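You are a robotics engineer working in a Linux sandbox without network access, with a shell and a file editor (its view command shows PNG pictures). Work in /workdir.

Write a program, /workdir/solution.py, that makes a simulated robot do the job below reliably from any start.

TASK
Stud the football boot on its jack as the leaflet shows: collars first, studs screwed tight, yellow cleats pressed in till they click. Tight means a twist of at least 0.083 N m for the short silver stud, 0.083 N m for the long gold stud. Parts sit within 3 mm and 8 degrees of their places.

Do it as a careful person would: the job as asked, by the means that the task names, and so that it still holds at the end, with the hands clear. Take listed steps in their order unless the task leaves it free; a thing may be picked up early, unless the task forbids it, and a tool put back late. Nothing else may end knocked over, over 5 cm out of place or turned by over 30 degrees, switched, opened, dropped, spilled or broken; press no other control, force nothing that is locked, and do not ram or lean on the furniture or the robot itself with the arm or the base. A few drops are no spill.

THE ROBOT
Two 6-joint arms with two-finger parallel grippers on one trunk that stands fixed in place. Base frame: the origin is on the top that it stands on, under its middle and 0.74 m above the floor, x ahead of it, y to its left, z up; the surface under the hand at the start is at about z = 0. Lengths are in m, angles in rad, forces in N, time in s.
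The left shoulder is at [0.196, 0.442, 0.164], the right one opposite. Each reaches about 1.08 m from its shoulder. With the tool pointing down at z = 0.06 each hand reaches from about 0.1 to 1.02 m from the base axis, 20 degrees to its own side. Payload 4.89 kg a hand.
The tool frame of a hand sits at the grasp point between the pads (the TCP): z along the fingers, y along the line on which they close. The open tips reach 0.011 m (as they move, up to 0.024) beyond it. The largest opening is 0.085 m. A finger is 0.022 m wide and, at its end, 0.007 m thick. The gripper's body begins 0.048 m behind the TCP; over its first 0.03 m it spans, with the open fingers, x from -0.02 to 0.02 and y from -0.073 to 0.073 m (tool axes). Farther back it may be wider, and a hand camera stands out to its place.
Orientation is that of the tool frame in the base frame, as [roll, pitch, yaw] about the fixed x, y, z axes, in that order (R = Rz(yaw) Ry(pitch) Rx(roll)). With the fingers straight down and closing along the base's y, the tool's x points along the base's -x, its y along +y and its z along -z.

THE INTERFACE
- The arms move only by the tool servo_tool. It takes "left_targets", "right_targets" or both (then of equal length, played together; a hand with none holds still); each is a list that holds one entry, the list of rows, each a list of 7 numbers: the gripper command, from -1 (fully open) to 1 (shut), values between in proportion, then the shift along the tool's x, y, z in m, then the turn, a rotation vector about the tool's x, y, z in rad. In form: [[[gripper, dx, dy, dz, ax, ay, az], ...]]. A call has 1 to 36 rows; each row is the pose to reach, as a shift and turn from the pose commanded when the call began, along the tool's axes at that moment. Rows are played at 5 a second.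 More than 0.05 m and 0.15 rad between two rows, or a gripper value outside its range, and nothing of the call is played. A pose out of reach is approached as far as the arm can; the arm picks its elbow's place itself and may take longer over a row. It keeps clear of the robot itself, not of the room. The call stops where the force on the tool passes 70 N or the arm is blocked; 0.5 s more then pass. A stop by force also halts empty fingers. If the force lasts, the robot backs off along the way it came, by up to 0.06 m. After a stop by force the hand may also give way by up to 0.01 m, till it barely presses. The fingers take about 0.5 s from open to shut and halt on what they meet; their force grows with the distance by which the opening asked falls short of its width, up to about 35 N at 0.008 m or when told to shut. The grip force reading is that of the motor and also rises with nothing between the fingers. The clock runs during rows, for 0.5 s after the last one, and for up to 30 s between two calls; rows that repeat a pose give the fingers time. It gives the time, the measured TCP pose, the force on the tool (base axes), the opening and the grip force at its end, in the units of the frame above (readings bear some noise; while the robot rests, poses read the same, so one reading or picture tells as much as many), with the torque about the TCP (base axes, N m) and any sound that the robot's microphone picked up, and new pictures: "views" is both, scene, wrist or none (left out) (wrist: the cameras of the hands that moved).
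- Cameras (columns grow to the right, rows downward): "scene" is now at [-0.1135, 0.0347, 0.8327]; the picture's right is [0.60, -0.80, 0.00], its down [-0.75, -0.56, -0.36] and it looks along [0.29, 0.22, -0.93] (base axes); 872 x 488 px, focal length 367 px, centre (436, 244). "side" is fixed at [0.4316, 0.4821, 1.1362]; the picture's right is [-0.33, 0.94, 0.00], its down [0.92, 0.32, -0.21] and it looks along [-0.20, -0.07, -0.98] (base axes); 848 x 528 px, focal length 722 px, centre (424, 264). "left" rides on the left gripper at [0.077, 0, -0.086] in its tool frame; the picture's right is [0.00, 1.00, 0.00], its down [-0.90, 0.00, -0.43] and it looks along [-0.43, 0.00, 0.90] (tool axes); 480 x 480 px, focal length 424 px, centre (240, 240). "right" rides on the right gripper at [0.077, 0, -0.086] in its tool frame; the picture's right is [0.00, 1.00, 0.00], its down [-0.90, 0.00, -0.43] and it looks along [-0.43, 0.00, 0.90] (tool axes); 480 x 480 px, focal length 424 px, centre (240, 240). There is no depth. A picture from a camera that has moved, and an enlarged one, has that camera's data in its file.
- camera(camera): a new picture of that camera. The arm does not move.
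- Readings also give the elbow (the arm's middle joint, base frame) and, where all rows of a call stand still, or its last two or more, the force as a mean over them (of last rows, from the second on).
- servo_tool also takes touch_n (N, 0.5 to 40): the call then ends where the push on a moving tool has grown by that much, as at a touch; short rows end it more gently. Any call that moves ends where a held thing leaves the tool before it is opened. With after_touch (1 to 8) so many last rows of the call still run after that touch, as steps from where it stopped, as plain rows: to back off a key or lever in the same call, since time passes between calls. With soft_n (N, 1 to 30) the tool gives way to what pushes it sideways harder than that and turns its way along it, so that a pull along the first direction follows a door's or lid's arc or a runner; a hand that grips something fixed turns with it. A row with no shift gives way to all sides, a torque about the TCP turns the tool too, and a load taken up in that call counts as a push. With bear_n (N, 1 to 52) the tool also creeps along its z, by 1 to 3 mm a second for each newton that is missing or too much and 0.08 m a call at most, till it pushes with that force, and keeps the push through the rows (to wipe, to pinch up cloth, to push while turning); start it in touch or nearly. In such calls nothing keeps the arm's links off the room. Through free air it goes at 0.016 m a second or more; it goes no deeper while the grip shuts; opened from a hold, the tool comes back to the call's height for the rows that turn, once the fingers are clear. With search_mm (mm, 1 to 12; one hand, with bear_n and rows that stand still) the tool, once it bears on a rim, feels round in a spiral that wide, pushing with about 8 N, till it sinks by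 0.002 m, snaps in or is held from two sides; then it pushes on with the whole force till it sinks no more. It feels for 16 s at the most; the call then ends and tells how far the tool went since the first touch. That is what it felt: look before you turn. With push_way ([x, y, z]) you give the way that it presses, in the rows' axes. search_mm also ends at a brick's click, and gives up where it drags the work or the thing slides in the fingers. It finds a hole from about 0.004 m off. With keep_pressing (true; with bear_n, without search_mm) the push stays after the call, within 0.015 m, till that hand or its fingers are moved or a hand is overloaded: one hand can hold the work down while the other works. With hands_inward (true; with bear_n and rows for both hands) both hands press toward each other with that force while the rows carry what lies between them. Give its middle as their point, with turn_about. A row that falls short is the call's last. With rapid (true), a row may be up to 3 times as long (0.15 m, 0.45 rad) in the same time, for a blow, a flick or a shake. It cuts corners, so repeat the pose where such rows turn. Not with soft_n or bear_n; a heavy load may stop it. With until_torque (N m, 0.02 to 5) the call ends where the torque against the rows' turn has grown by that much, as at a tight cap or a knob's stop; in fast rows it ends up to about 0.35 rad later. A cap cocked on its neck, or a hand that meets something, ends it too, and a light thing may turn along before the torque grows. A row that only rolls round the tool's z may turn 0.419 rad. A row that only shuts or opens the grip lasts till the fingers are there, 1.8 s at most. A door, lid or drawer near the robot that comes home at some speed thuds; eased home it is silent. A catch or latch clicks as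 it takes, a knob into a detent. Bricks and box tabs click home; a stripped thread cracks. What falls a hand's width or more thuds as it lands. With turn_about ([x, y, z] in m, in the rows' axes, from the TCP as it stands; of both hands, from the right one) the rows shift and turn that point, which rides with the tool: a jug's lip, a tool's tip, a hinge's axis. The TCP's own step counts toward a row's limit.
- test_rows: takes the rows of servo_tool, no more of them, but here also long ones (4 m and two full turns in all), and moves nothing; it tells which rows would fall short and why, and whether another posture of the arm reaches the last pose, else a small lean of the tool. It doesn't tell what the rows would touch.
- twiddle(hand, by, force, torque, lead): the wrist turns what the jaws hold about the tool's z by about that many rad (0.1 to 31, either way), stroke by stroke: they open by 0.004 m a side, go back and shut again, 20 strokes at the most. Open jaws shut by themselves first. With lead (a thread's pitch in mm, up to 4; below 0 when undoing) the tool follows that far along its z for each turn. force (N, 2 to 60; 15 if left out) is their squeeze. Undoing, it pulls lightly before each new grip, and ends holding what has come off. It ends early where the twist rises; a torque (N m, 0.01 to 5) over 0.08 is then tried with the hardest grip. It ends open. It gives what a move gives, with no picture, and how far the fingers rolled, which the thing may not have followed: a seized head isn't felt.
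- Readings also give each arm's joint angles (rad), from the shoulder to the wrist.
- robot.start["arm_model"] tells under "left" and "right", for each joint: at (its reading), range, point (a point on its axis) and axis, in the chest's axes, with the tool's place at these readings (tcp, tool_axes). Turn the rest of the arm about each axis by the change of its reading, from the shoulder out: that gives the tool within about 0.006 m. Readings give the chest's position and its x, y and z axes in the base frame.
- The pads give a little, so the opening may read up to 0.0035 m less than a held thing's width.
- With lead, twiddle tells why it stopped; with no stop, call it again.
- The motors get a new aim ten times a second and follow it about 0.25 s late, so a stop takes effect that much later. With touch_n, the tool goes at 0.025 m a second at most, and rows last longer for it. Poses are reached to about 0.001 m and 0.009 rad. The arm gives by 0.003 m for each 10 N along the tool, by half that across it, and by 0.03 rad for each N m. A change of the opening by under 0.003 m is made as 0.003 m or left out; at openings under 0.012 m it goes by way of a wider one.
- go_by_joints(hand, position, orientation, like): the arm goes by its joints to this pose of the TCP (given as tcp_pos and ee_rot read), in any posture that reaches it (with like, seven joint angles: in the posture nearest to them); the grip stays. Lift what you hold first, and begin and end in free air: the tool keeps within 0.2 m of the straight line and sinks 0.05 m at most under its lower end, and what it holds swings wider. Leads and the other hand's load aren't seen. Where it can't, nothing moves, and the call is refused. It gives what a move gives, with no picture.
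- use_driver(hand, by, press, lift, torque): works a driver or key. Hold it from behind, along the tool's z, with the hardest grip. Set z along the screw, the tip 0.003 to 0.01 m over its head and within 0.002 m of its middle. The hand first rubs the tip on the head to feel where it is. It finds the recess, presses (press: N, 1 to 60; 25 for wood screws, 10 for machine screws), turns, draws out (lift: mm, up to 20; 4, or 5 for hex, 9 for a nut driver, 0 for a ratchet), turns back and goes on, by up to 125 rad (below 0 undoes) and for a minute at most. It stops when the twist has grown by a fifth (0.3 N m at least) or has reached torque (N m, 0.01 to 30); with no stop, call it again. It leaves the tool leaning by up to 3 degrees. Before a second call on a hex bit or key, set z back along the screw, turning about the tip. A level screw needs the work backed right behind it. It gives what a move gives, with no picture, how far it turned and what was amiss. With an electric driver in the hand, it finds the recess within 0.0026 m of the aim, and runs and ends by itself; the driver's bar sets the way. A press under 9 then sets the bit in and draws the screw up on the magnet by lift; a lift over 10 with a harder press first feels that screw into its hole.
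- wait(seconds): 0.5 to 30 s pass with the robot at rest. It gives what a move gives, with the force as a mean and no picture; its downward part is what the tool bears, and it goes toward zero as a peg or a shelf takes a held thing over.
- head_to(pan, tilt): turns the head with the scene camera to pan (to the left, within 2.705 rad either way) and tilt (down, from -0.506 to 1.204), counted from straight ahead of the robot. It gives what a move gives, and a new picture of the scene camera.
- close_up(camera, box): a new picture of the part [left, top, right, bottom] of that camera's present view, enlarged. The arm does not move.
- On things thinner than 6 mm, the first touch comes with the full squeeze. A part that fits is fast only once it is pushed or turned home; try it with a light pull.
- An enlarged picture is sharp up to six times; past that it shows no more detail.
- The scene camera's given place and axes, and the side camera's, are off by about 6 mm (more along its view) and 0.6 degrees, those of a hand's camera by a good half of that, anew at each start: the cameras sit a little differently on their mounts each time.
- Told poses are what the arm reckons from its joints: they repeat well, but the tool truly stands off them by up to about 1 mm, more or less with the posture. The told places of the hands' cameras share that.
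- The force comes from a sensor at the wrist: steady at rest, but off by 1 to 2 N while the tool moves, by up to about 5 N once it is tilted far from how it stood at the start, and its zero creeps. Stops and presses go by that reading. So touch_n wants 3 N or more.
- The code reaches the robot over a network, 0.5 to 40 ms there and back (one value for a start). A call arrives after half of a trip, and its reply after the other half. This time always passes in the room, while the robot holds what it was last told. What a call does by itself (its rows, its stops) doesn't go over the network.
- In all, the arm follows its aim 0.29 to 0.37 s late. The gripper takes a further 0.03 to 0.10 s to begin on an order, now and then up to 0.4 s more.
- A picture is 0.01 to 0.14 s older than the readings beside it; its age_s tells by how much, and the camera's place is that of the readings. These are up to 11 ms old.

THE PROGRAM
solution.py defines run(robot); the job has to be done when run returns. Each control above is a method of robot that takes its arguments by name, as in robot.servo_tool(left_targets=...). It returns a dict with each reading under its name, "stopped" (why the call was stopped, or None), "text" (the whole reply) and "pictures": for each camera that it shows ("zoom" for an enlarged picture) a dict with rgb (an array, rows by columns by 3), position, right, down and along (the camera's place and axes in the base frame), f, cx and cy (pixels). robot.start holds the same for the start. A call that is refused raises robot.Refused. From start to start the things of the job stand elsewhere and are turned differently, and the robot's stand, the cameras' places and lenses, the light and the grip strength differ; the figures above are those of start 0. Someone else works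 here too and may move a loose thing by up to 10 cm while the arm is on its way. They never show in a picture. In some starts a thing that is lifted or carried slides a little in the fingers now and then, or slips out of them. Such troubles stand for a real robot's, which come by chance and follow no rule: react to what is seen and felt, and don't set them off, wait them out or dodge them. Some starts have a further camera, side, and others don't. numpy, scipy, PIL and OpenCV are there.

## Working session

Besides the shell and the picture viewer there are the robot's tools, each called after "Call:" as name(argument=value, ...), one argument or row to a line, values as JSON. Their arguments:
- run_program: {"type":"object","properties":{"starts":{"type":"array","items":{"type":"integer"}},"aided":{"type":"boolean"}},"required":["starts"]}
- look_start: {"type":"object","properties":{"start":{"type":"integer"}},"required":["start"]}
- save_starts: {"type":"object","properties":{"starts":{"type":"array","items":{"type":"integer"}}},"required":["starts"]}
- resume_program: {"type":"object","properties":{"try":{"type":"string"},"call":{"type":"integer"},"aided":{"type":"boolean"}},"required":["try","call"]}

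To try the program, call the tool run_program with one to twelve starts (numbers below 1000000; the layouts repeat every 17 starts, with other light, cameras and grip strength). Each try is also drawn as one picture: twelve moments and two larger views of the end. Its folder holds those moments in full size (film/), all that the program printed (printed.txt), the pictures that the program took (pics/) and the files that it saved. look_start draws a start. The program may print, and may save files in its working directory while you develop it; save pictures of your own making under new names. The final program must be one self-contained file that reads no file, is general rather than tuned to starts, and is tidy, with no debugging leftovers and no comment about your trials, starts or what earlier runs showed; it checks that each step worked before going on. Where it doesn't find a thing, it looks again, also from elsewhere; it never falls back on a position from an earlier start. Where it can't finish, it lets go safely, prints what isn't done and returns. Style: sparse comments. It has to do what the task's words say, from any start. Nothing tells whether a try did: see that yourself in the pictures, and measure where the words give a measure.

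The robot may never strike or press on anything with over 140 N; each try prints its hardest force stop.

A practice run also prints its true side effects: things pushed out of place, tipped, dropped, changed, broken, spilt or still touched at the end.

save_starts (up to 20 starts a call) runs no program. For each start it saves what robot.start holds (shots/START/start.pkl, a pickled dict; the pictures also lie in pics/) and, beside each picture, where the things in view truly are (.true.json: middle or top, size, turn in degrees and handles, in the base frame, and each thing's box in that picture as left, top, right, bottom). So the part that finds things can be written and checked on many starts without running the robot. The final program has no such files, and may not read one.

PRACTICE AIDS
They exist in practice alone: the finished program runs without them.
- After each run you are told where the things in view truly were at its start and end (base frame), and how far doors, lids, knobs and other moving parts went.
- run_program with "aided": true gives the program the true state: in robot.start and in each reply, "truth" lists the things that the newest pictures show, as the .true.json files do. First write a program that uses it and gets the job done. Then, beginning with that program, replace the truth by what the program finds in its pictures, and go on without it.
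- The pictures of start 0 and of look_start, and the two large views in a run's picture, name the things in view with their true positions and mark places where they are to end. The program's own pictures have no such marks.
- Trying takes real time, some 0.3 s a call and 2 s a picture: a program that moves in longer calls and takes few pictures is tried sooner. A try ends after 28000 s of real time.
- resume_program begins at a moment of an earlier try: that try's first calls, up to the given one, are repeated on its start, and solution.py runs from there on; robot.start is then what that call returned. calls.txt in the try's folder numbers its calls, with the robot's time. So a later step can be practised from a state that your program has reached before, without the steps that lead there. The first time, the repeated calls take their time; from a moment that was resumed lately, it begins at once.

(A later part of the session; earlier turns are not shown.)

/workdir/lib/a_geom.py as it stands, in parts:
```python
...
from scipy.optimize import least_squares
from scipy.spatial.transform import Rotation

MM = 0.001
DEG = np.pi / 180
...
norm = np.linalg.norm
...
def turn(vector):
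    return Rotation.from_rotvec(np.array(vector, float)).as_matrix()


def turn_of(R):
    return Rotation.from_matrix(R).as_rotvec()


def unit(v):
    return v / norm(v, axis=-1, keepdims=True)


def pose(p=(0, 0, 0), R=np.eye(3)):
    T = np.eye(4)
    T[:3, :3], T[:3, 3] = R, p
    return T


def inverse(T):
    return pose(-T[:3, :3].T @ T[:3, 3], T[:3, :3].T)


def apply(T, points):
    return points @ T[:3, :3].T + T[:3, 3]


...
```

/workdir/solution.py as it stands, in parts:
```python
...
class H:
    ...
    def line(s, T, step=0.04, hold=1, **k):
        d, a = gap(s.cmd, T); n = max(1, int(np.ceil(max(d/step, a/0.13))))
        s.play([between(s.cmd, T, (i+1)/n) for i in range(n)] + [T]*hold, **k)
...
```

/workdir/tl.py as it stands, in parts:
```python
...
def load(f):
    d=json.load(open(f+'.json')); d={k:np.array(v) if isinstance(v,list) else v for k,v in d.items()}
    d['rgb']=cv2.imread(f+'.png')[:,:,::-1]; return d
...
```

Call:
run_program(
  starts=[2,5,12,15],
  aided=true,
)

```text
start 2: the program ran to its end; ended at 117 s after 124 calls; force stops 0; side effects: none; picture: runs/011_start2/film.png
truly, at the start (base frame, m): red stud collar middle [0.285, 0.44, 0.02], turned -90.0 degrees; red stud collar middle [0.298, 0.496, 0.016], turned -93.0 degrees; red stud collar middle [0.304, 0.542, 0.012], turned -92.0 degrees; red stud collar middle [0.345, 0.44, 0.02], turned -90.0 degrees; red stud collar middle [0.346, 0.489, 0.02], turned -83.0 degrees; red stud collar middle [0.342, 0.525, 0.016], turned -95.0 degrees; short silver stud middle [0.2, 0.079, 0.006], turned 95.0 degrees; short silver stud middle [0.206, 0.228, 0.006], turned -37.0 degrees; short silver stud middle [0.088, 0.008, 0.006], turned 117.0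 degrees; short silver stud middle [0.22, 0.015, 0.006], turned 134.0 degrees; long gold stud middle [0.326, 0.132, 0.006], turned 68.0 degrees; long gold stud middle [0.399, -0.113, 0.006], turned -61.0 degrees; yellow cleat middle [0.464, -0.086, 0.004], turned -174.0 degrees; yellow cleat middle [0.415, 0.178, 0.004], turned 32.0 degrees; leaflet middle [0.591, 0.242, 0.133], turned -89.0 degrees; small brush wheel middle [0.345, -0.205, 0.017], turned -90.0 degrees
truly, at the end (base frame, m): red stud collar middle [0.285, 0.44, 0.02], turned -90.0 degrees; red stud collar middle [0.298, 0.496, 0.016], turned -93.0 degrees; red stud collar middle [0.304, 0.542, 0.012], turned -92.0 degrees; red stud collar middle [0.345, 0.44, 0.02], turned -90.0 degrees; red stud collar middle [0.346, 0.489, 0.02], turned -83.0 degrees; red stud collar middle [0.342, 0.525, 0.016], turned -95.0 degrees; short silver stud middle [0.2, 0.079, 0.006], turned 95.0 degrees; short silver stud middle [0.206, 0.228, 0.006], turned -37.0 degrees; short silver stud middle [0.088, 0.008, 0.006], turned 117.0 degrees; short silver stud middle [0.22, 0.015, 0.006], turned 134.0 degrees; long gold stud middle [0.326, 0.132, 0.006], turned 68.0 degrees; long gold stud middle [0.399, -0.113, 0.006], turned -61.0 degrees; yellow cleat middle [0.464, -0.086, 0.004], turned -174.0 degrees; yellow cleat middle [0.415, 0.178, 0.004], turned 32.0 degrees; red sanding sleeve middle [0.275, -0.62, 0.03], turned -90.0 degrees; yellow scrap tray middle [0.345, -0.755, 0.015], turned -90.0 degrees
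off 0.04981842630995072 0.006150781744534607 [0.2944 0.26   0.321 ] ar as the arm can: row 5 (row 5: the arm would meet the other arm; short by 0.009 m and 0.0 rad)
right joints allow a turn about the tool's z of: [1.92, -4.014]
chest position: [-0.0, 0.0002, 0.164]
chest axes: [[1.0, 0.0001, 0.0], [-0.0001, 1.0, 0.0], [0.0, 0.0, 1.0]]
head pan, tilt: [0.386, 1.152]
off 0.05064790327773095 0.011721923137986714 [0.3779 0.26   0.45  ]  as the arm can: row 3 (row 3: joint 3 at its end (1 is at the shoulder); short by 0.021 m and 0.0 rad)
right joints allow a turn about the tool's z of: [2.094, -3.84]
chest position: [-0.0, 0.0001, 0.164]
chest axes: [[1.0, 0.0, 0.0], [0.0, 1.0, 0.0], [0.0, 0.0, 1.0]]
head pan, tilt: [0.386, 1.152]
off 0.0023021728866442553 0.0040640131668553845 [ 0.3  -0.72  0.45] t_joint angles: [-1.26, -0.276, 0.0, 1.536, 1.262, 1.567, -0.759]
right_elbow: [0.031, -0.3081, 0.573]
right joints allow a turn about the tool's z of: [3.665, -2.269]
chest position: [-0.0, 0.0001, 0.164]
chest axes: [[1.0, 0.0, 0.0], [0.0, 1.0, 0.0], [0.0, 0.0, 1.0]]
head pan, tilt: [0.386, 1.152]
right 65.9 39.141228675842285
left 117.2 70.28536176681519

start 5: the program ran to its end; ended at 113 s after 123 calls; force stops 0; side effects: none; picture: runs/011_start5/film.png
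truly, at the start (base frame, m): red stud collar middle [0.299, 0.492, 0.016], turned -88.0 degrees; red stud collar middle [0.306, 0.536, 0.012], turned -99.0 degrees; red stud collar middle [0.281, 0.576, 0.016], turned -84.0 degrees; red stud collar middle [0.345, 0.49, 0.02], turned -90.0 degrees; red stud collar middle [0.345, 0.54, 0.02], turned -90.0 degrees; red stud collar middle [0.345, 0.59, 0.02], turned -90.0 degrees; short silver stud middle [0.233, 0.265, 0.006], turned -7.0 degrees; short silver stud middle [0.464, -0.033, 0.006], turned -120.0 degrees; short silver stud middle [0.51, 0.062, 0.006], turned -178.0 degrees; short silver stud middle [0.443, 0.187, 0.006], turned -139.0 degrees; long gold stud middle [0.113, 0.045, 0.006], turned -173.0 degrees; long gold stud middle [0.409, 0.235, 0.006], turned -12.0 degrees; yellow cleat middle [0.397, 0.186, 0.004], turned 17.0 degrees; yellow cleat middle [0.455, 0.299, 0.004], turned 95.0 degrees; small brush wheel middle [0.345, -0.155, 0.017], turned -90.0 degrees
truly, at the end (base frame, m): red stud collar middle [0.299, 0.492, 0.016], turned -88.0 degrees; red stud collar middle [0.306, 0.536, 0.012], turned -99.0 degrees; red stud collar middle [0.281, 0.576, 0.016], turned -84.0 degrees; red stud collar middle [0.345, 0.49, 0.02], turned -90.0 degrees; red stud collar middle [0.345, 0.54, 0.02], turned -90.0 degrees; red stud collar middle [0.345, 0.59, 0.02], turned -90.0 degrees; short silver stud middle [0.233, 0.265, 0.006], turned -7.0 degrees; short silver stud middle [0.464, -0.033, 0.006], turned -120.0 degrees; short silver stud middle [0.51, 0.062, 0.006], turned -178.0 degrees; short silver stud middle [0.443, 0.187, 0.006], turned -139.0 degrees; long gold stud middle [0.113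, 0.045, 0.006], turned -173.0 degrees; long gold stud middle [0.409, 0.235, 0.006], turned -12.0 degrees; yellow cleat middle [0.397, 0.186, 0.004], turned 17.0 degrees; yellow cleat middle [0.455, 0.299, 0.004], turned 95.0 degrees; yellow scrap tray middle [0.345, -0.705, 0.015], turned -90.0 degrees; red sanding sleeve middle [0.275, -0.57, 0.03], turned -90.0 degrees
off 0.11815895057083059 0.006944427302134595 [0.2944 0.31   0.321 ] ar as the arm can: row 4 (row 4: the arm would meet the other arm; short by 0.017 m and 0.0 rad)
right joints allow a turn about the tool's z of: [1.92, -2.269]
chest position: [0.0001, 0.0, 0.1638]
chest axes: [[1.0, 0.0001, 0.0], [-0.0001, 1.0, 0.0], [0.0, 0.0, 1.0]]
head pan, tilt: [0.518, 1.117]
unreachable [0.3779 0.31   0.3291]
off 0.07650111110304217 0.0028284268890054185 [0.2822 0.1936 0.45  ] ched as far as the arm can: row 2 (row 2: the arm would meet the other arm; short by 0.039 m and 0.0 rad)
right joints allow a turn about the tool's z of: [0.0, -1.92]
chest position: [0.0001, 0.0, 0.1638]
chest axes: [[1.0, 0.0, 0.0], [0.0, 1.0, 0.0], [0.0, 0.0, 1.0]]
head pan, tilt: [0.518, 1.117]
off 0.004654030511288048 0.0036423415524353903 [ 0.3  -0.72  0.45]  angles: [-1.26, -0.274, 0.0, 1.545, 1.267, 1.571, -0.759]
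right_elbow: [0.032, -0.3079, 0.573]
right joints allow a turn about the tool's z of: [3.665, -2.269]
chest position: [0.0001, 0.0, 0.1638]
chest axes: [[1.0, -0.0001, 0.0], [0.0001, 1.0, 0.0], [0.0, 0.0, 1.0]]
head pan, tilt: [0.518, 1.117]
right 63.0 35.540427684783936
left 113.3 65.74303269386292

start 12: the program ran to its end; ended at 117 s after 124 calls; force stops 0; side effects: none; picture: runs/011_start12/film.png
truly, at the start (base frame, m): red stud collar middle [0.235, 0.34, 0.02], turned -90.0 degrees; red stud collar middle [0.234, 0.391, 0.02], turned -89.0 degrees; red stud collar middle [0.235, 0.44, 0.02], turned -90.0 degrees; red stud collar middle [0.295, 0.34, 0.02], turned -90.0 degrees; red stud collar middle [0.276, 0.391, 0.012], turned -87.0 degrees; red stud collar middle [0.295, 0.44, 0.02], turned -90.0 degrees; short silver stud middle [0.394, 0.182, 0.006], turned -113.0 degrees; short silver stud middle [0.043, -0.095, 0.006], turned -16.0 degrees; short silver stud middle [0.443, -0.17, 0.006], turned 12.0 degrees; short silver stud middle [0.09, -0.201, 0.006], turned 67.0 degrees; long gold stud middle [0.519, -0.093, 0.006], turned -85.0 degrees; long gold stud middle [0.377, 0.095, 0.006], turned -173.0 degrees; yellow cleat middle [0.451, -0.122, 0.004], turned 131.0 degrees; yellow cleat middle [0.374, 0.037, 0.004], turned 29.0 degrees; leaflet middle [0.531, 0.152, 0.133], turned -89.0 degrees
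truly, at the end (base frame, m): red stud collar middle [0.235, 0.34, 0.02], turned -90.0 degrees; red stud collar middle [0.234, 0.391, 0.02], turned -89.0 degrees; red stud collar middle [0.235, 0.44, 0.02], turned -90.0 degrees; red stud collar middle [0.295, 0.34, 0.02], turned -90.0 degrees; red stud collar middle [0.276, 0.391, 0.012], turned -87.0 degrees; red stud collar middle [0.295, 0.44, 0.02], turned -90.0 degrees; short silver stud middle [0.394, 0.182, 0.006], turned -113.0 degrees; short silver stud middle [0.043, -0.095, 0.006], turned -16.0 degrees; short silver stud middle [0.443, -0.17, 0.006], turned 12.0 degrees; short silver stud middle [0.09, -0.201, 0.006], turned 67.0 degrees; long gold stud middle [0.519, -0.093, 0.006], turned -85.0 degrees; long gold stud middle [0.377, 0.095, 0.006], turned -173.0 degrees; yellow cleat middle [0.451, -0.122, 0.004], turned 131.0 degrees; yellow cleat middle [0.374, 0.037, 0.004], turned 29.0 degrees; worn sanding sleeve middle [0.365, -0.71, 0.03], turned -90.0 degrees; red sanding sleeve middle [0.225, -0.72, 0.03], turned -90.0 degrees
right 64.3 36.124346017837524
left 117.1 67.49936008453369

start 15: the program ran to its end; ended at 117 s after 124 calls; force stops 0; side effects: none; picture: runs/011_start15/film.png
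truly, at the start (base frame, m): red stud collar middle [0.352, 0.293, 0.012], turned -84.0 degrees; red stud collar middle [0.335, 0.34, 0.02], turned -90.0 degrees; red stud collar middle [0.348, 0.39, 0.016], turned -89.0 degrees; red stud collar middle [0.395, 0.29, 0.02], turned -90.0 degrees; red stud collar middle [0.379, 0.352, 0.012], turned -96.0 degrees; red stud collar middle [0.395, 0.39, 0.02], turned -90.0 degrees; short silver stud middle [0.263, -0.178, 0.006], turned 78.0 degrees; short silver stud middle [0.239, 0.079, 0.006], turned 27.0 degrees; short silver stud middle [0.568, -0.262, 0.006], turned 133.0 degrees; short silver stud middle [0.612, -0.046, 0.006], turned 16.0 degrees; long gold stud middle [0.269, -0.051, 0.006], turned -85.0 degrees; long gold stud middle [0.407, -0.251, 0.006], turned -91.0 degrees; yellow cleat middle [0.634, -0.088, 0.004], turned -47.0 degrees; yellow cleat middle [0.524, -0.058, 0.004], turned 148.0 degrees; leaflet middle [0.597, 0.225, 0.133], turned -88.0 degrees; small brush wheel middle [0.395, -0.355, 0.017], turned -90.0 degrees
truly, at the end (base frame, m): red stud collar middle [0.352, 0.293, 0.012], turned -84.0 degrees; red stud collar middle [0.335, 0.34, 0.02], turned -90.0 degrees; red stud collar middle [0.348, 0.39, 0.016], turned -89.0 degrees; red stud collar middle [0.395, 0.29, 0.02], turned -90.0 degrees; red stud collar middle [0.379, 0.352, 0.012], turned -96.0 degrees; red stud collar middle [0.395, 0.39, 0.02], turned -90.0 degrees; short silver stud middle [0.263, -0.178, 0.006], turned 78.0 degrees; short silver stud middle [0.239, 0.079, 0.006], turned 27.0 degrees; short silver stud middle [0.568, -0.262, 0.006], turned 133.0 degrees; short silver stud middle [0.612, -0.046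, 0.006], turned 16.0 degrees; long gold stud middle [0.269, -0.051, 0.006], turned -85.0 degrees; long gold stud middle [0.407, -0.251, 0.006], turned -91.0 degrees; yellow cleat middle [0.634, -0.088, 0.004], turned -47.0 degrees; yellow cleat middle [0.524, -0.058, 0.004], turned 148.0 degrees; red sanding sleeve middle [0.325, -0.77, 0.03], turned -90.0 degrees
right 64.6 36.49544095993042
left 117.5 67.72792148590088
```

```bash
ls -la /workdir/runs/01*/log.pkl
```

```text
-rw-r--r-- 1 agent agent 17150147 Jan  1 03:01 /workdir/runs/011_start12/log.pkl
-rw-r--r-- 1 agent agent 20916468 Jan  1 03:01 /workdir/runs/011_start15/log.pkl
-rw-r--r-- 1 agent agent 21512415 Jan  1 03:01 /workdir/runs/011_start2/log.pkl
-rw-r--r-- 1 agent agent 19632048 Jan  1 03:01 /workdir/runs/011_start5/log.pkl
```

```bash
cd /workdir; cat > dl.py <<'E'
import pickle,cv2,numpy as np,glob
np.set_printoptions(precision=4,suppress=True,linewidth=200)
def data(f):
    d=pickle.load(open(f if f.endswith('pkl') else glob.glob(f'/workdir/runs/{f}')[-1]+'/log.pkl','rb'))
    for e in d['log']:
        if 'pic' in e and e['pic']['rgb'].ndim<3: e['pic']['rgb']=cv2.imdecode(e['pic']['rgb'],1)
    return d
def sheet(ims,out,cols,scale=1.0):
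    h=max(i.shape[0] for i in ims);w=max(i.shape[1] for i in ims);g=[]
    for i in ims:
        c=np.zeros((h,w,3),np.uint8);c[:i.shape[0],:i.shape[1]]=i[:,:,::-1] if i.ndim==3 else i[:,:,None]
        g.append(cv2.resize(c,None,fx=scale,fy=scale,interpolation=cv2.INTER_AREA))
    while len(g)%cols: g.append(np.zeros_like(g[0]))
    cv2.imwrite('/workdir/my/'+out,np.vstack([np.hstack(g[k:k+cols]) for k in range(0,len(g),cols)]))
E
python3 - <<'E'
from dl import *
ims=[]
for s,h in ((2,'right'),(12,'left')):
    d=data(f'011_start{s}')
    ims+=[e['pic']['rgb'] for e in d['log'] if e['tag']=='finger' and e['hand']==h]
    print([(e['width'],e['pic']['f'],e['pic']['cx'],e['pic']['cy']) for e in d['log'] if e['tag']=='finger' and e['hand']==h])
sheet(ims,'a.png',3)
E
```

```text
[(0.0853, 1271.5, 720.0, -120.0), (0.0853, 1271.5, -240.0, -120.0), (0.0, 1271.5, 240.0, -90.0)]
[(0.085, 1271.5, 720.0, -120.0), (0.085, 1271.5, -240.0, -120.0), (0.0, 1271.5, 240.0, -90.0)]
```

View /workdir/my/a.png

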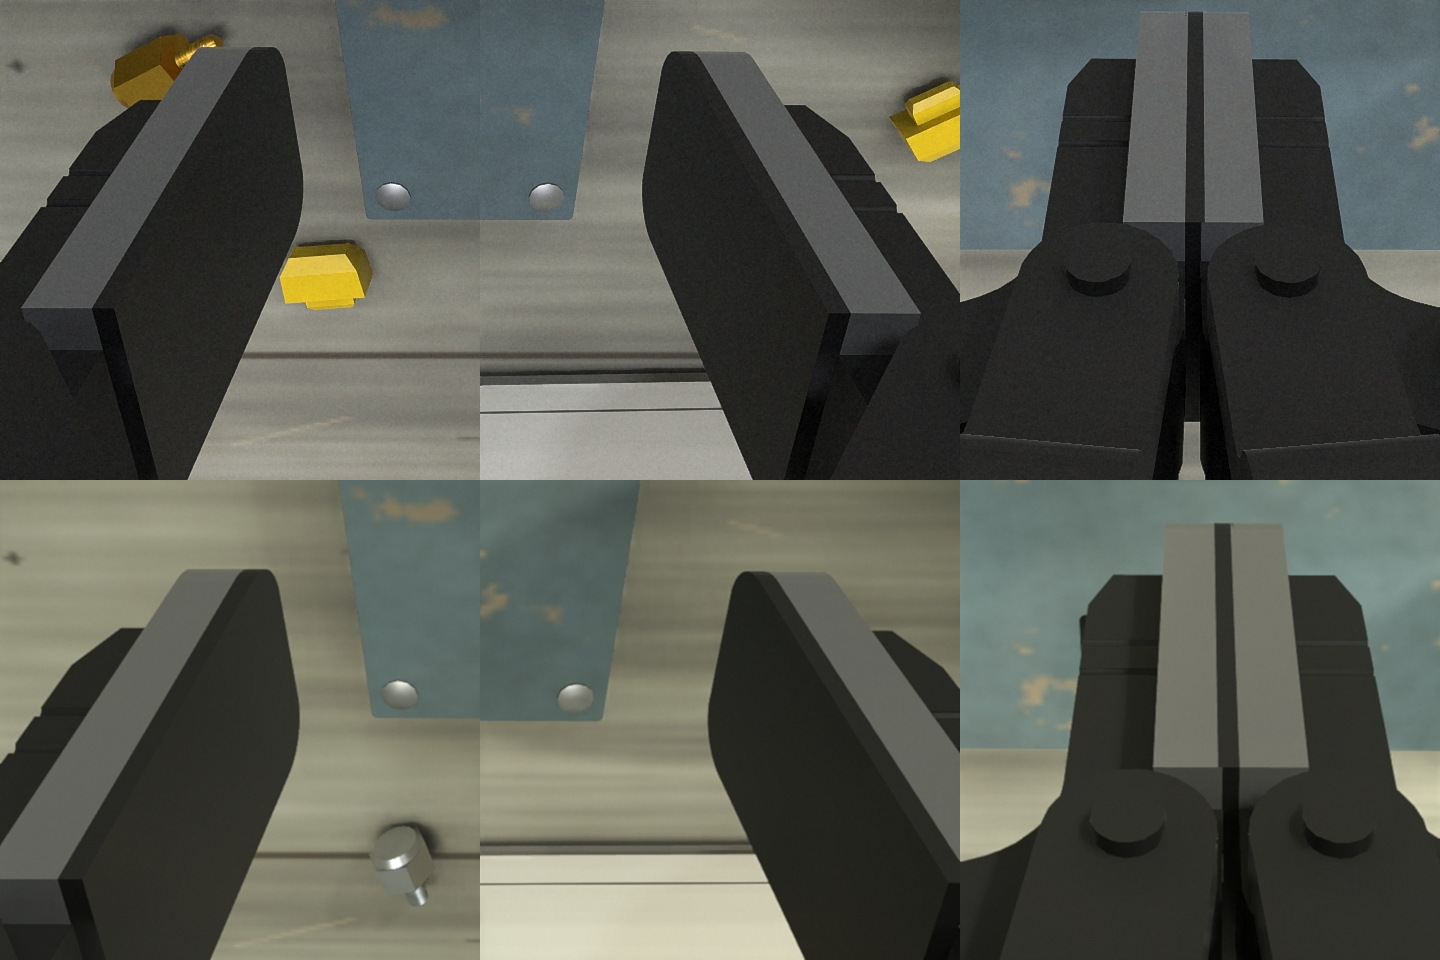

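```bash
cd /workdir; python3 - <<'E'
from dl import *
d=data('011_start12')
ims=[e['pic']['rgb'] for e in d['log'] if e['tag']=='stereo'][::3]+[e['pic']['rgb'] for e in d['log'] if e['tag']=='scan']
sheet(ims,'a.png',4,0.9)
E
```

```text
(no output)
```

View /workdir/my/a.png

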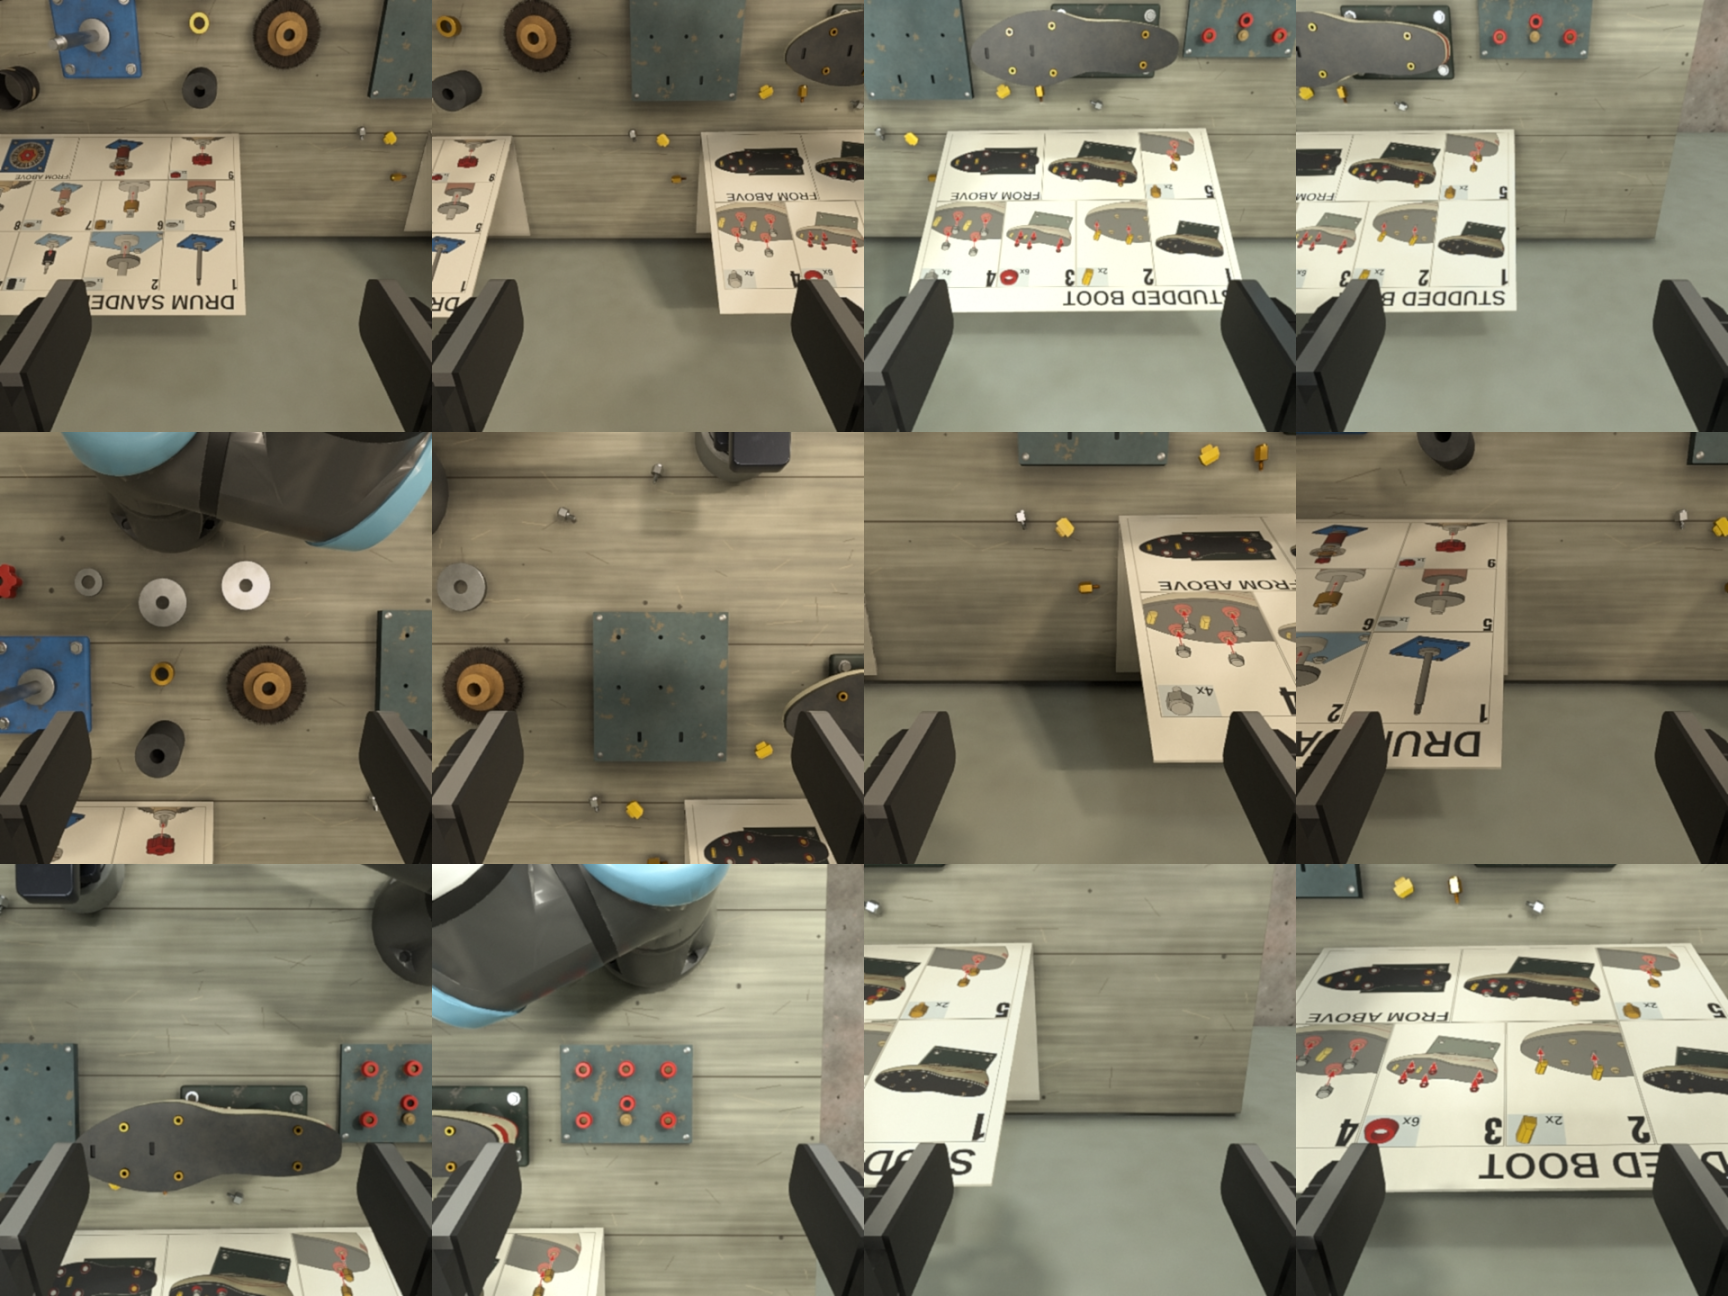

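```bash
cd /workdir/lib && cat > b_view.py <<'E'


# ---------------------------------------------------------------- pictures

class View:
    """A picture and the pose of its camera (x right, y down, z along)."""

    def __init__(self, rgb, T, f, centre):
        self.rgb, self.T, self.f, self.centre = rgb, T, f, np.array(centre, float)
        self.eye = T[:3, 3]
        self._slopes = None

    def depth(self, points):
        return (points - self.eye) @ self.T[:3, 2]

    def project(self, points):
        local = (points - self.eye) @ self.T[:3, :3]
        return self.centre + self.f * local[..., :2] / np.maximum(local[..., 2:], MM)

    def ray(self, uv):
        flat = (np.asarray(uv, float) - self.centre) / self.f
        return flat @ self.T[:3, :2].T + self.T[:3, 2]

    def on_level(self, uv, z):
        ray = self.ray(uv)
        return self.eye + ray * (z - self.eye[2]) / ray[..., 2:]

    def inside(self, uv, border=2):
        return ((uv >= border) & (uv < np.array(self.rgb.shape[1::-1]) - 1 - border)).all(-1)

    def colours(self, points):
        return sample(self.rgb, self.project(points)).astype(float)

    def around(self, point, radius, pixel):
        """The part of the picture round a point, rescaled to so many metres a pixel there."""
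        f = self.depth(point) / pixel
        k, half = f / self.f, int(radius / pixel)
        shift = half - k * self.project(point)
        rgb = cv2.GaussianBlur(self.rgb, (0, 0), 0.4 / k) if k < 0.9 else self.rgb
        rgb = cv2.warpAffine(rgb, np.c_[k * np.eye(2), shift], (2 * half, 2 * half),
                             flags=cv2.INTER_CUBIC, borderMode=cv2.BORDER_REPLICATE)
        return View(rgb, self.T, f, k * self.centre + shift)

    def slopes(self):
        """Gradients of log brightness and of two colour differences, along u and v."""
        if self._slopes is None:
            mix = np.float32([[0.3, 0.5, 0.2], [0.7, -0.7, 0], [0.3, 0.3, -0.6]])
            image = np.log(cv2.GaussianBlur(self.rgb.astype(np.float32), (0, 0), 1.0) + 20) @ mix.T
            self._slopes = [cv2.Sobel(image, -1, *d, scale=1 / 8) for d in ((1, 0), (0, 1))]
        return self._slopes


def sample(image, uv):
    uv = np.asarray(uv, np.float32)
    grid = uv.reshape(-1, uv.shape[-2] if uv.ndim > 2 else 1, 2)
    values = cv2.remap(image, grid, None, cv2.INTER_LINEAR, borderMode=cv2.BORDER_REPLICATE)
    return values.reshape(uv.shape[:-1] + image.shape[2:])


def edge_strength(across, along, signed):
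    """0 to 1: how clearly the gradients show an edge that runs the expected way."""
    a, b = (across ** 2).sum(-1), (along ** 2).sum(-1)
    size = np.sqrt(a) * (a / (a + 3 * b + 1e-9))
    if signed:
        size = size * (across[..., 0] > 0)
    return size / (size + 0.015)


# ------------------------------------------------------------------ shapes

def ring(radius, z, n=24):
    a = np.arange(n) * 2 * np.pi / n
    return np.c_[radius * np.cos(a), radius * np.sin(a), np.full(n, z)]


def oblong(length, width, z):
    return np.array([(i * length / 2, j * width / 2, z) for i, j in ((1, 1), (-1, 1), (-1, -1), (1, -1))])


def dots(a, b, step):
    n = max(1, round(norm(b - a) / step))
    return [np.r_[a + (b - a) * (i + 0.5) / n, unit(b - a)] for i in range(n)]


class Outline:
    """Lines (corners in mm) seen from above; a signed one is darker on its left."""

    def __init__(self, lines, step=0.7, signed=True, closed=True):
        rows = np.array([d for line in lines for a, b in zip(line, [*line[1:], *line[:closed]])
                         for d in dots(np.array(a, float), np.array(b, float), step)])
        self.points, self.tangents, self.signed = rows[:, :3] * MM, rows[:, 3:], signed

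    def edges(self, eye):
        return self.points, self.tangents


class Solid:
    """A union of convex pieces (corners in mm), with further rims drawn on its faces."""
    signed = False

    def __init__(self, pieces, rims=(), step=0.7):
        hulls = [ConvexHull(np.vstack(piece)) for piece in pieces]
        self.planes = [np.unique(h.equations.round(5), axis=0) * [1, 1, 1, MM] for h in hulls]
        self.corners = np.vstack([h.points[h.vertices] for h in hulls]) * MM
        rows = []
        for hull in hulls:
            for i, j in zip(np.repeat(range(hull.nsimplex), 3), hull.neighbors.ravel()):
                n, m = hull.equations[[i, j], :3]
                if i < j and n @ m < 0.9999:
                    a, b = hull.points[np.intersect1d(*hull.simplices[[i, j]])]
                    rows += [np.r_[d, n, m, n @ m < 0.92] for d in dots(a, b, step)]
        for rim, n in rims:
            rows += [np.r_[d, n, n, 1] for a, b in zip(rim, np.roll(rim, 1, 0)) for d in dots(a, b, step)]
        rows = np.array(rows)
        self.points, self.tangents = rows[:, :3] * MM, rows[:, 3:6]
        self.normals, self.sharp = rows[:, 6:12].reshape(-1, 2, 3), rows[:, 12] > 0

    def hides(self, points, eye):
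        hidden = np.zeros(len(points), bool)
        for planes in self.planes:
            start = points @ planes[:, :3].T + planes[:, 3] + 0.05 * MM
            rate = (eye - points) @ planes[:, :3].T + 1e-12
            t = -start / rate
            hidden |= np.where(rate < 0, t, 0).max(1).clip(0) < np.where(rate > 0, t, 1).min(1)
        return hidden

    def edges(self, eye):
        facing = (np.einsum('nkc,nc->nk', self.normals, eye - self.points) > 0).sum(1)
        chosen = np.flatnonzero((facing == 1) | (facing == 2) & self.sharp)
        chosen = chosen[~self.hides(self.points[chosen], eye)]
        return self.points[chosen], self.tangents[chosen]


def drawn(shape, T, view, cover=None):
    """The shape's visible edge points: in space, in the picture, their normals there and weights."""
    points, tangents = shape.edges(apply(inverse(T), view.eye))
    points, tangents = apply(T, points), tangents @ T[:3, :3].T
    uv = view.project(points)
    run = view.project(points + MM * tangents) - uv
    seen = view.inside(uv)
    if cover is not None:
        seen &= ~cover(points, view.eye)
    normal = unit(run[seen] + 1e-9) @ np.array([[0, 1], [-1, 0]])
    return points[seen], uv[seen], normal, norm(run[seen], axis=1) * view.depth(points[seen]) / view.f / MM


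def profile(view, uv, normal, offsets, signed):
    spots = uv[:, None] + offsets[:, None] * normal[:, None]
    du, dv = (sample(s, spots) for s in view.slopes())
    nu, nv = normal.T[:, :, None, None]
    return edge_strength(du * nu + dv * nv, dv * nu - du * nv, signed)


def match(shape, T, view, cover=None):
    """0 to 1: how much of the shape's outline the picture shows at this pose."""
    _, uv, normal, weight = drawn(shape, T, view, cover)
    if len(uv) < 8:
        return 0.0
    return np.average(profile(view, uv, normal, np.array([-0.5, 0.5]), shape.signed).max(1), weights=weight)


def refine(sights, T, spread, axes=np.eye(3), reaches=(4, 3, 2, 2), cover=None):
    """Moves a pose till the edges of each (shape, view) lie on those in the picture.

    spread: how far the pose may be off, along and about the given axes."""
    spread, moved = np.maximum(spread, 1e-9), np.zeros(6)
    for reach in reaches:
        offsets, rows = np.arange(-reach, reach + 0.1, 0.5), []
        for shape, view in sights:
            points, uv, normal, weight = drawn(shape, T, view, cover)
            if len(uv) < 4:
                continue
            strength = profile(view, uv, normal, offsets, shape.signed)
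            k = (strength * (1 - 0.25 * (offsets / reach) ** 2))[:, 1:-1].argmax(1) + 1
            raw = strength / (1 - strength)
            low, peak, high = (raw[np.arange(len(k)), k + d] for d in (-1, 0, 1))
            found = offsets[k] + np.clip(0.25 * (high - low) / np.maximum(2 * peak - low - high, 1e-6), -0.5, 0.5)
            pull = np.c_[normal, -(normal * (uv - view.centre)).sum(1) / view.f] @ view.T[:3, :3].T @ axes
            pull *= view.f / view.depth(points)[:, None]
            rows.append(np.c_[pull, np.cross((points - T[:3, 3]) @ axes, pull), found,
                              weight * (peak / (1 + peak)) ** 2])
        if not rows:
            break
        rows = np.vstack(rows)
        J, found, step = rows[:, :6] * spread, rows[:, 6], np.zeros(6)
        for _ in range(4):
            weight = rows[:, 7] / (1 + ((found - J @ step) / (0.3 * reach)) ** 2)
            step = np.linalg.solve(J.T * weight @ J + np.eye(6), J.T * weight @ found - moved)
        moved += step
        step = step * spread
        T = pose(T[:3, 3] + axes @ step[:3], turn(axes @ step[3:]) @ T[:3, :3])
    return T


def search(shape, poses, view, reach, keep=3, cover=None):
    """Tries each pose at all shifts of up to reach pixels; gives the best as (score, pose, pixel shift)."""
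    du, dv = view.slopes()
    ways = 24 if shape.signed else 12
    maps = []
    for a in np.arange(ways) * np.pi / 12:
        c, s = np.float32([np.cos(a), np.sin(a)])
        strength = edge_strength(du * c + dv * s, dv * c - du * s, shape.signed)
        maps.append(np.pad(cv2.GaussianBlur(strength, (0, 0), 0.8), reach))
    windows = np.lib.stride_tricks.sliding_window_view(np.array(maps), (2 * reach + 1,) * 2, (1, 2))
    results = []
    for T in poses:
        _, uv, normal, weight = drawn(shape, T, view, cover)
        if len(uv) < 8:
            continue
        way = np.rint(np.arctan2(normal[:, 1], normal[:, 0]) * 12 / np.pi).astype(int) % ways
        u, v = np.rint(uv).astype(int).T
        score = np.tensordot(np.float32(weight / weight.sum()), windows[way, v, u], 1)
        best = np.unravel_index(score.argmax(), score.shape)
        results.append((float(score[best]), T, np.array(best[::-1]) - reach))
    return sorted(results, key=lambda r: -r[0])[:keep]


def slid(T, view, shift):
    """The pose moved on its level so that it shifts by so many pixels in the picture."""
    return pose(view.on_level(view.project(T[:3, 3]) + shift, T[2, 3]), T[:3, :3])
E
sed -i 's/^from scipy.spatial.transform import Rotation/from scipy.spatial import ConvexHull\nfrom scipy.spatial.transform import Rotation/' a_geom.py
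cd /workdir; cat > mk.py <<'E'
import sys,glob,types
def lib(*names):
    src=''.join(open(f).read() for f in sorted(glob.glob('/workdir/lib/[a-w]_*.py')) if not names or f.split('/')[-1][0] in names)
    return src
if __name__=='__main__':
    src=lib()+''.join(open('/workdir/lib/'+f).read() for f in sys.argv[1:])
    open('/workdir/solution.py','w').write(src); compile(src,'s','exec'); print(len(src.split('\n')),'lines')
E
cat >> dl.py <<'E'
import mk
open('/workdir/my/cur.py','w').write(mk.lib())
import sys; sys.path.insert(0,'/workdir/my')
from cur import *
NOM=pose((0.077,0,-0.086),np.array([[0,1,0],[-np.cos(.4445),0,-np.sin(.4445)],[-np.sin(.4445),0,np.cos(.4445)]]).T)
def view(e,mount=NOM,local=False):
    c=e['pic']; return View(c['rgb'],mount if local else e['tool']@mount,c['f'],(c['cx']-.5,c['cy']-.5))
def draw(v,items,k=1):
    im=cv2.resize(v.rgb,None,fx=k,fy=k,interpolation=cv2.INTER_CUBIC).copy()
    for it in items:
        sh,T=it[:2]
        for p in drawn(sh,T,v,it[3] if len(it)>3 else None)[1]: cv2.circle(im,tuple(np.rint((p+.5)*k-.5).astype(int).tolist()),0 if k<2 else 1,it[2] if len(it)>2 else (0,255,0),-1)
    return im
E
cat > ba1.py <<'E'
from dl import *
HOLE=Outline([ring(2.8,0,20)],step=.5)
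def ba(d,h,verbose=True):
    cx,cy=d['station']; holes=np.array([(cx+.03+a,cy-.48+b,.016) for a in (-.06,0) for b in (-.05,0,.05)])
    ALL=Outline([ring(2.8,0,20)+(p-holes[4])/MM for p in holes],step=.5)
    E=[e for e in d['log'] if e['tag']=='holder' and e['hand']==h]; obs=[]
    for e in E:
        v=view(e)
        s,T,sh=search(ALL,[pose(holes[4])],v,30)[0]; T=slid(T,v,sh)
        T=refine([(ALL,v)],T,[.005,.005,.005,.01,.01,.01])
        for i,p in enumerate(holes):
            t=pose(apply(T,p-holes[4]))
            if not v.inside(v.project(t[:3,3]),10): continue
            t=refine([(HOLE,v)],t,[.005,.005,0,0,0,0],reaches=(2,2,2))
            if match(HOLE,t,v)>.7: obs.append((e,i,v.project(t[:3,3])))
    def un(x): return NOM@pose(x[:3],turn(x[3:6])),holes+x[6:9]+np.cross([0,0,x[9]],holes-holes[4])
    def res(x):
        M,Hs=un(x); return np.concatenate([view(e,M).project(Hs[i])-uv for e,i,uv in obs])
    r=least_squares(res,np.zeros(10),loss='soft_l1',f_scale=.5,x_scale=.001)
    if verbose: print(h,len(E),len(obs),'rms %.2f'%np.sqrt((r.fun**2).mean()),(r.x[:3]/MM).round(2),(r.x[3:6]/DEG).round(2),(r.x[6:9]/MM).round(2),'%.2f'%(r.x[9]/DEG))
    return un(r.x)[0]
if __name__=='__main__':
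    M={}
    for s in (2,5,12,15):
        d=data(f'011_start{s}')
        for h in ('right','left'):
            e=[e for e in d['log'] if e['tag']=='holder' and e['hand']==h][0]; c=e['pic']
            told=inverse(e['tool'])@pose(c['position'],np.c_[c['right'],c['down'],c['along']]); D=inverse(NOM)@told
            print('   told',(D[:3,3]/MM).round(2),(turn_of(D[:3,:3])/DEG).round(2))
            M[s,h]=ba(d,h)
    pickle.dump(M,open('my/ba.pkl','wb'))
E
python3 ba1.py
```

```text
   told [1.31 0.27 2.07] [-0.1   0.09  0.04]
right 5 30 rms 0.15 [-0.36  3.59 -8.5 ] [ 0.16  0.36 -0.49] [ 0.12 -0.13  0.24] 0.24
   told [-0.37  0.26 -0.54] [-0.11  0.08  0.1 ]
left 5 30 rms 0.19 [ 1.08 -0.75  8.68] [-0.02  0.25 -0.27] [ 0.37 -0.15 -0.  ] 0.35
   told [ 0.25 -0.95 -0.56] [ 0.03 -0.03 -0.  ]
right 5 30 rms 0.17 [-0.5  -3.13 -1.04] [ 0.11 -0.48  0.1 ] [ 0.2  -0.41 -0.46] -0.17
   told [-0.51  0.71 -0.33] [-0.03 -0.   -0.04]
left 5 30 rms 0.23 [-1.93 -0.04 -3.24] [ 0.01 -0.12 -0.06] [-0.24 -0.33  0.38] -0.12
   told [1.31 0.63 0.36] [-0.06 -0.06 -0.06]
right 5 30 rms 0.18 [-2.03 -0.48  2.58] [-0.33 -0.33  0.19] [-0.36 -0.08 -0.97] -0.12
   told [-0.33 -0.04 -0.76] [ 0.02 -0.07 -0.14]
left 5 30 rms 0.24 [-1.79  1.13  0.73] [ 0.05 -0.18  0.1 ] [-0.08 -0.01  0.45] -0.33
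   told [ 0.96 -0.94 -0.28] [ 0.08 -0.06  0.02]
right 5 30 rms 0.34 [-2.7   0.32  4.79] [ 0.16 -0.33  0.71] [0.09 0.02 0.33] -0.37
   told [-0.37  0.4  -0.37] [0.09 0.02 0.01]
left 5 30 rms 0.19 [-1.92  2.69  1.12] [-0.29  0.27 -0.88] [-0.37 -1.06  0.3 ] 0.80
```

```bash
cd /workdir; python3 - <<'E'
import re
s=open('ba1.py').read()
s=s.replace("def ba(d,h,verbose=True):","def ba(d,h,verbose=True,told=False):")
s=s.replace("np.cross([0,0,x[9]],holes-holes[4])","np.cross([0,0,x[9]*0],holes-holes[4])")
s=s.replace("obs=[]\n","obs=[]\n    if told: E=[dict(e,tool=pose(e['pic']['position'],np.c_[e['pic']['right'],e['pic']['down'],e['pic']['along']])@inverse(NOM)) for e in E]\n")
s=s.replace("            print('   told',(D[:3,3]/MM).round(2),(turn_of(D[:3,:3])/DEG).round(2))\n","            print('told',end=' '); M[s,h,'told']=ba(d,h,told=True); print('tcp ',end=' ')\n")
open('ba1.py','w').write(s)
E
python3 ba1.py
```

```text
told right 5 30 rms 0.21 [ -0.01   4.57 -10.37] [ 0.54  0.23 -0.29] [ 0.08  1.44 -0.08] 0.00
tcp  right 5 30 rms 0.15 [-0.22  3.58 -8.5 ] [ 0.16  0.32 -0.26] [ 0.12 -0.13  0.24] 0.00
told left 5 30 rms 0.27 [ 1.64 -0.48  8.77] [0.17 0.09 0.02] [ 0.25 -0.33  0.49] 0.00
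tcp  left 5 30 rms 0.20 [ 1.27 -0.75  8.68] [-0.02  0.2   0.06] [ 0.37 -0.16  0.  ] 0.00
told right 5 30 rms 0.21 [-0.58 -3.9  -0.63] [-0.03 -0.45 -0.01] [-0.86 -0.29 -0.86] 0.00
tcp  right 5 30 rms 0.17 [-0.61 -3.13 -1.04] [ 0.11 -0.45 -0.06] [ 0.2  -0.41 -0.46] 0.00
told left 5 30 rms 0.19 [-2.97 -0.49 -2.81] [-0.01  0.18 -0.07] [ 0.26 -0.54  0.47] 0.00
tcp  left 5 30 rms 0.23 [-2.   -0.03 -3.23] [ 0.01 -0.1  -0.17] [-0.24 -0.32  0.38] 0.00
told right 5 30 rms 0.18 [-2.26 -0.25  2.3 ] [-0.26 -0.36  0.08] [ 0.42  0.62 -0.75] 0.00
tcp  right 5 30 rms 0.18 [-2.1  -0.48  2.58] [-0.33 -0.31  0.07] [-0.35 -0.08 -0.97] 0.00
told left 5 30 rms 0.24 [-2.9   0.66  1.54] [ 0.1   0.11 -0.07] [-0.82 -0.5   0.05] 0.00
tcp  left 5 30 rms 0.24 [-2.02  1.14  0.73] [ 0.05 -0.12 -0.21] [-0.08  0.    0.46] 0.00
told right 5 30 rms 0.24 [-3.29 -1.22  5.3 ] [-0.16 -0.14  0.36] [-1.13  1.02 -0.48] 0.00
tcp  right 5 30 rms 0.35 [-2.91  0.36  4.77] [ 0.17 -0.27  0.35] [0.08 0.03 0.35] 0.00
told left 5 30 rms 0.22 [-0.78  1.85  0.69] [-0.5  -0.09 -0.16] [-0.59 -1.9   1.04] 0.00
tcp  left 5 30 rms 0.23 [-1.41  2.64  1.15] [-0.3   0.12 -0.11] [-0.37 -1.08  0.31] 0.00
```

```bash
cd /workdir; cat > fc.py <<'E'
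from dl import *
M=pickle.load(open('my/ba.pkl','rb'))
def strip(side,yi,yo,zr,zt,x=11):
    c=[(x,side*yi,zt),(x,side*yi,zr),(x,side*yo,zr),(x,side*yo,zt-6)]
    return c if side<0 else c[::-1]
def measure(v,a,b,signed=True):
    L=Outline([[a,b]],step=.2,closed=False,signed=signed)
    T=refine([(L,v)],np.eye(4),[0,.003,.003,.02,0,0],reaches=(16,8,3,2))
    mid=(np.array(a)+b)/2*MM
    return apply(T,mid)/MM, turn_of(T[:3,:3])[0]/DEG, match(L,T,v)
if __name__=='__main__':
  for s in (2,5,12,15):
    d=data(f'011_start{s}')
    for h in ('right','left'):
        E=[e for e in d['log'] if e['tag']=='finger' and e['hand']==h]; out=[]
        for e,side,yi,yo,zr,zt in ((E[0],-1,43.5,50,-26,8),(E[1],1,43.5,50,-26,8),(E[2],-1,.8,7.3,-13,21),(E[2],1,.8,7.3,-13,21)):
            v=view(e,M[s,h],True); c=strip(side,yi,yo,zr,zt); r=[measure(v,c[i],c[i+1]) for i in range(3)]
            if side>0: r=r[::-1]
            out.append('%6.2f %6.2f %6.2f (%5.2f) %.1f'%(r[0][0][1],r[2][0][1],r[1][0][2],r[0][1],min(x[2] for x in r)))
        print(s,h[0],E[0]['width'],' | '.join(out))
E
python3 fc.py
```

```text
2 r 0.0853 -44.17 -49.25 -26.43 (-0.09) 0.8 |  44.02  49.08 -26.62 (-0.12) 0.8 |  -0.67  -5.76 -13.53 (-0.11) 0.7 |   0.85   5.65 -13.54 (-0.05) 0.7
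2 l 0.0853 -44.37 -49.44 -26.00 (-0.12) 0.0 |  44.32  49.38 -26.00 ( 0.08) 0.0 |  -0.63  -7.18 -12.85 (-0.01) 0.1 |   0.92   7.11 -12.84 (-0.02) 0.1
5 r 0.0853 -43.93 -48.97 -26.58 ( 0.15) 0.9 |  44.20  49.27 -26.26 ( 0.05) 0.8 |  -0.57  -7.21 -13.45 ( 0.10) 0.0 |   0.67   5.72 -13.42 ( 0.07) 0.7
5 l 0.0853 -43.87 -48.98 -27.12 ( 0.16) 0.8 |  44.98  50.13 -26.64 ( 0.33) 0.8 |  -0.13  -7.56 -13.80 ( 0.28) 0.0 |   1.38   6.19 -13.76 ( 0.31) 0.7
12 r 0.085 -44.42 -49.57 -25.05 (-0.23) 0.8 |  44.58  49.73 -26.00 ( 0.14) 0.0 |  -0.53  -5.68 -12.06 (-0.04) 0.7 |   0.99   5.80 -12.05 (-0.01) 0.7
12 l 0.085 -44.19 -49.32 -27.13 ( 0.04) 0.8 |  44.56  49.70 -26.00 ( 0.15) 0.0 |  -0.77  -5.61 -13.92 ( 0.05) 0.6 |   0.73   5.86 -13.89 ( 0.11) 0.7
15 r 0.0852 -44.02 -49.10 -26.68 ( 0.07) 0.7 |  44.29  49.38 -26.00 ( 0.04) 0.0 |  -0.47  -6.95 -13.67 ( 0.05) 0.1 |   1.06   5.83 -13.66 ( 0.09) 0.7
15 l 0.0852 -44.77 -49.92 -26.09 (-0.30) 0.5 |  44.05  49.19 -26.30 (-0.19) 0.0 |  -0.96  -6.12 -13.09 (-0.28) 0.7 |   0.54   7.28 -13.10 (-0.23) 0.1
```

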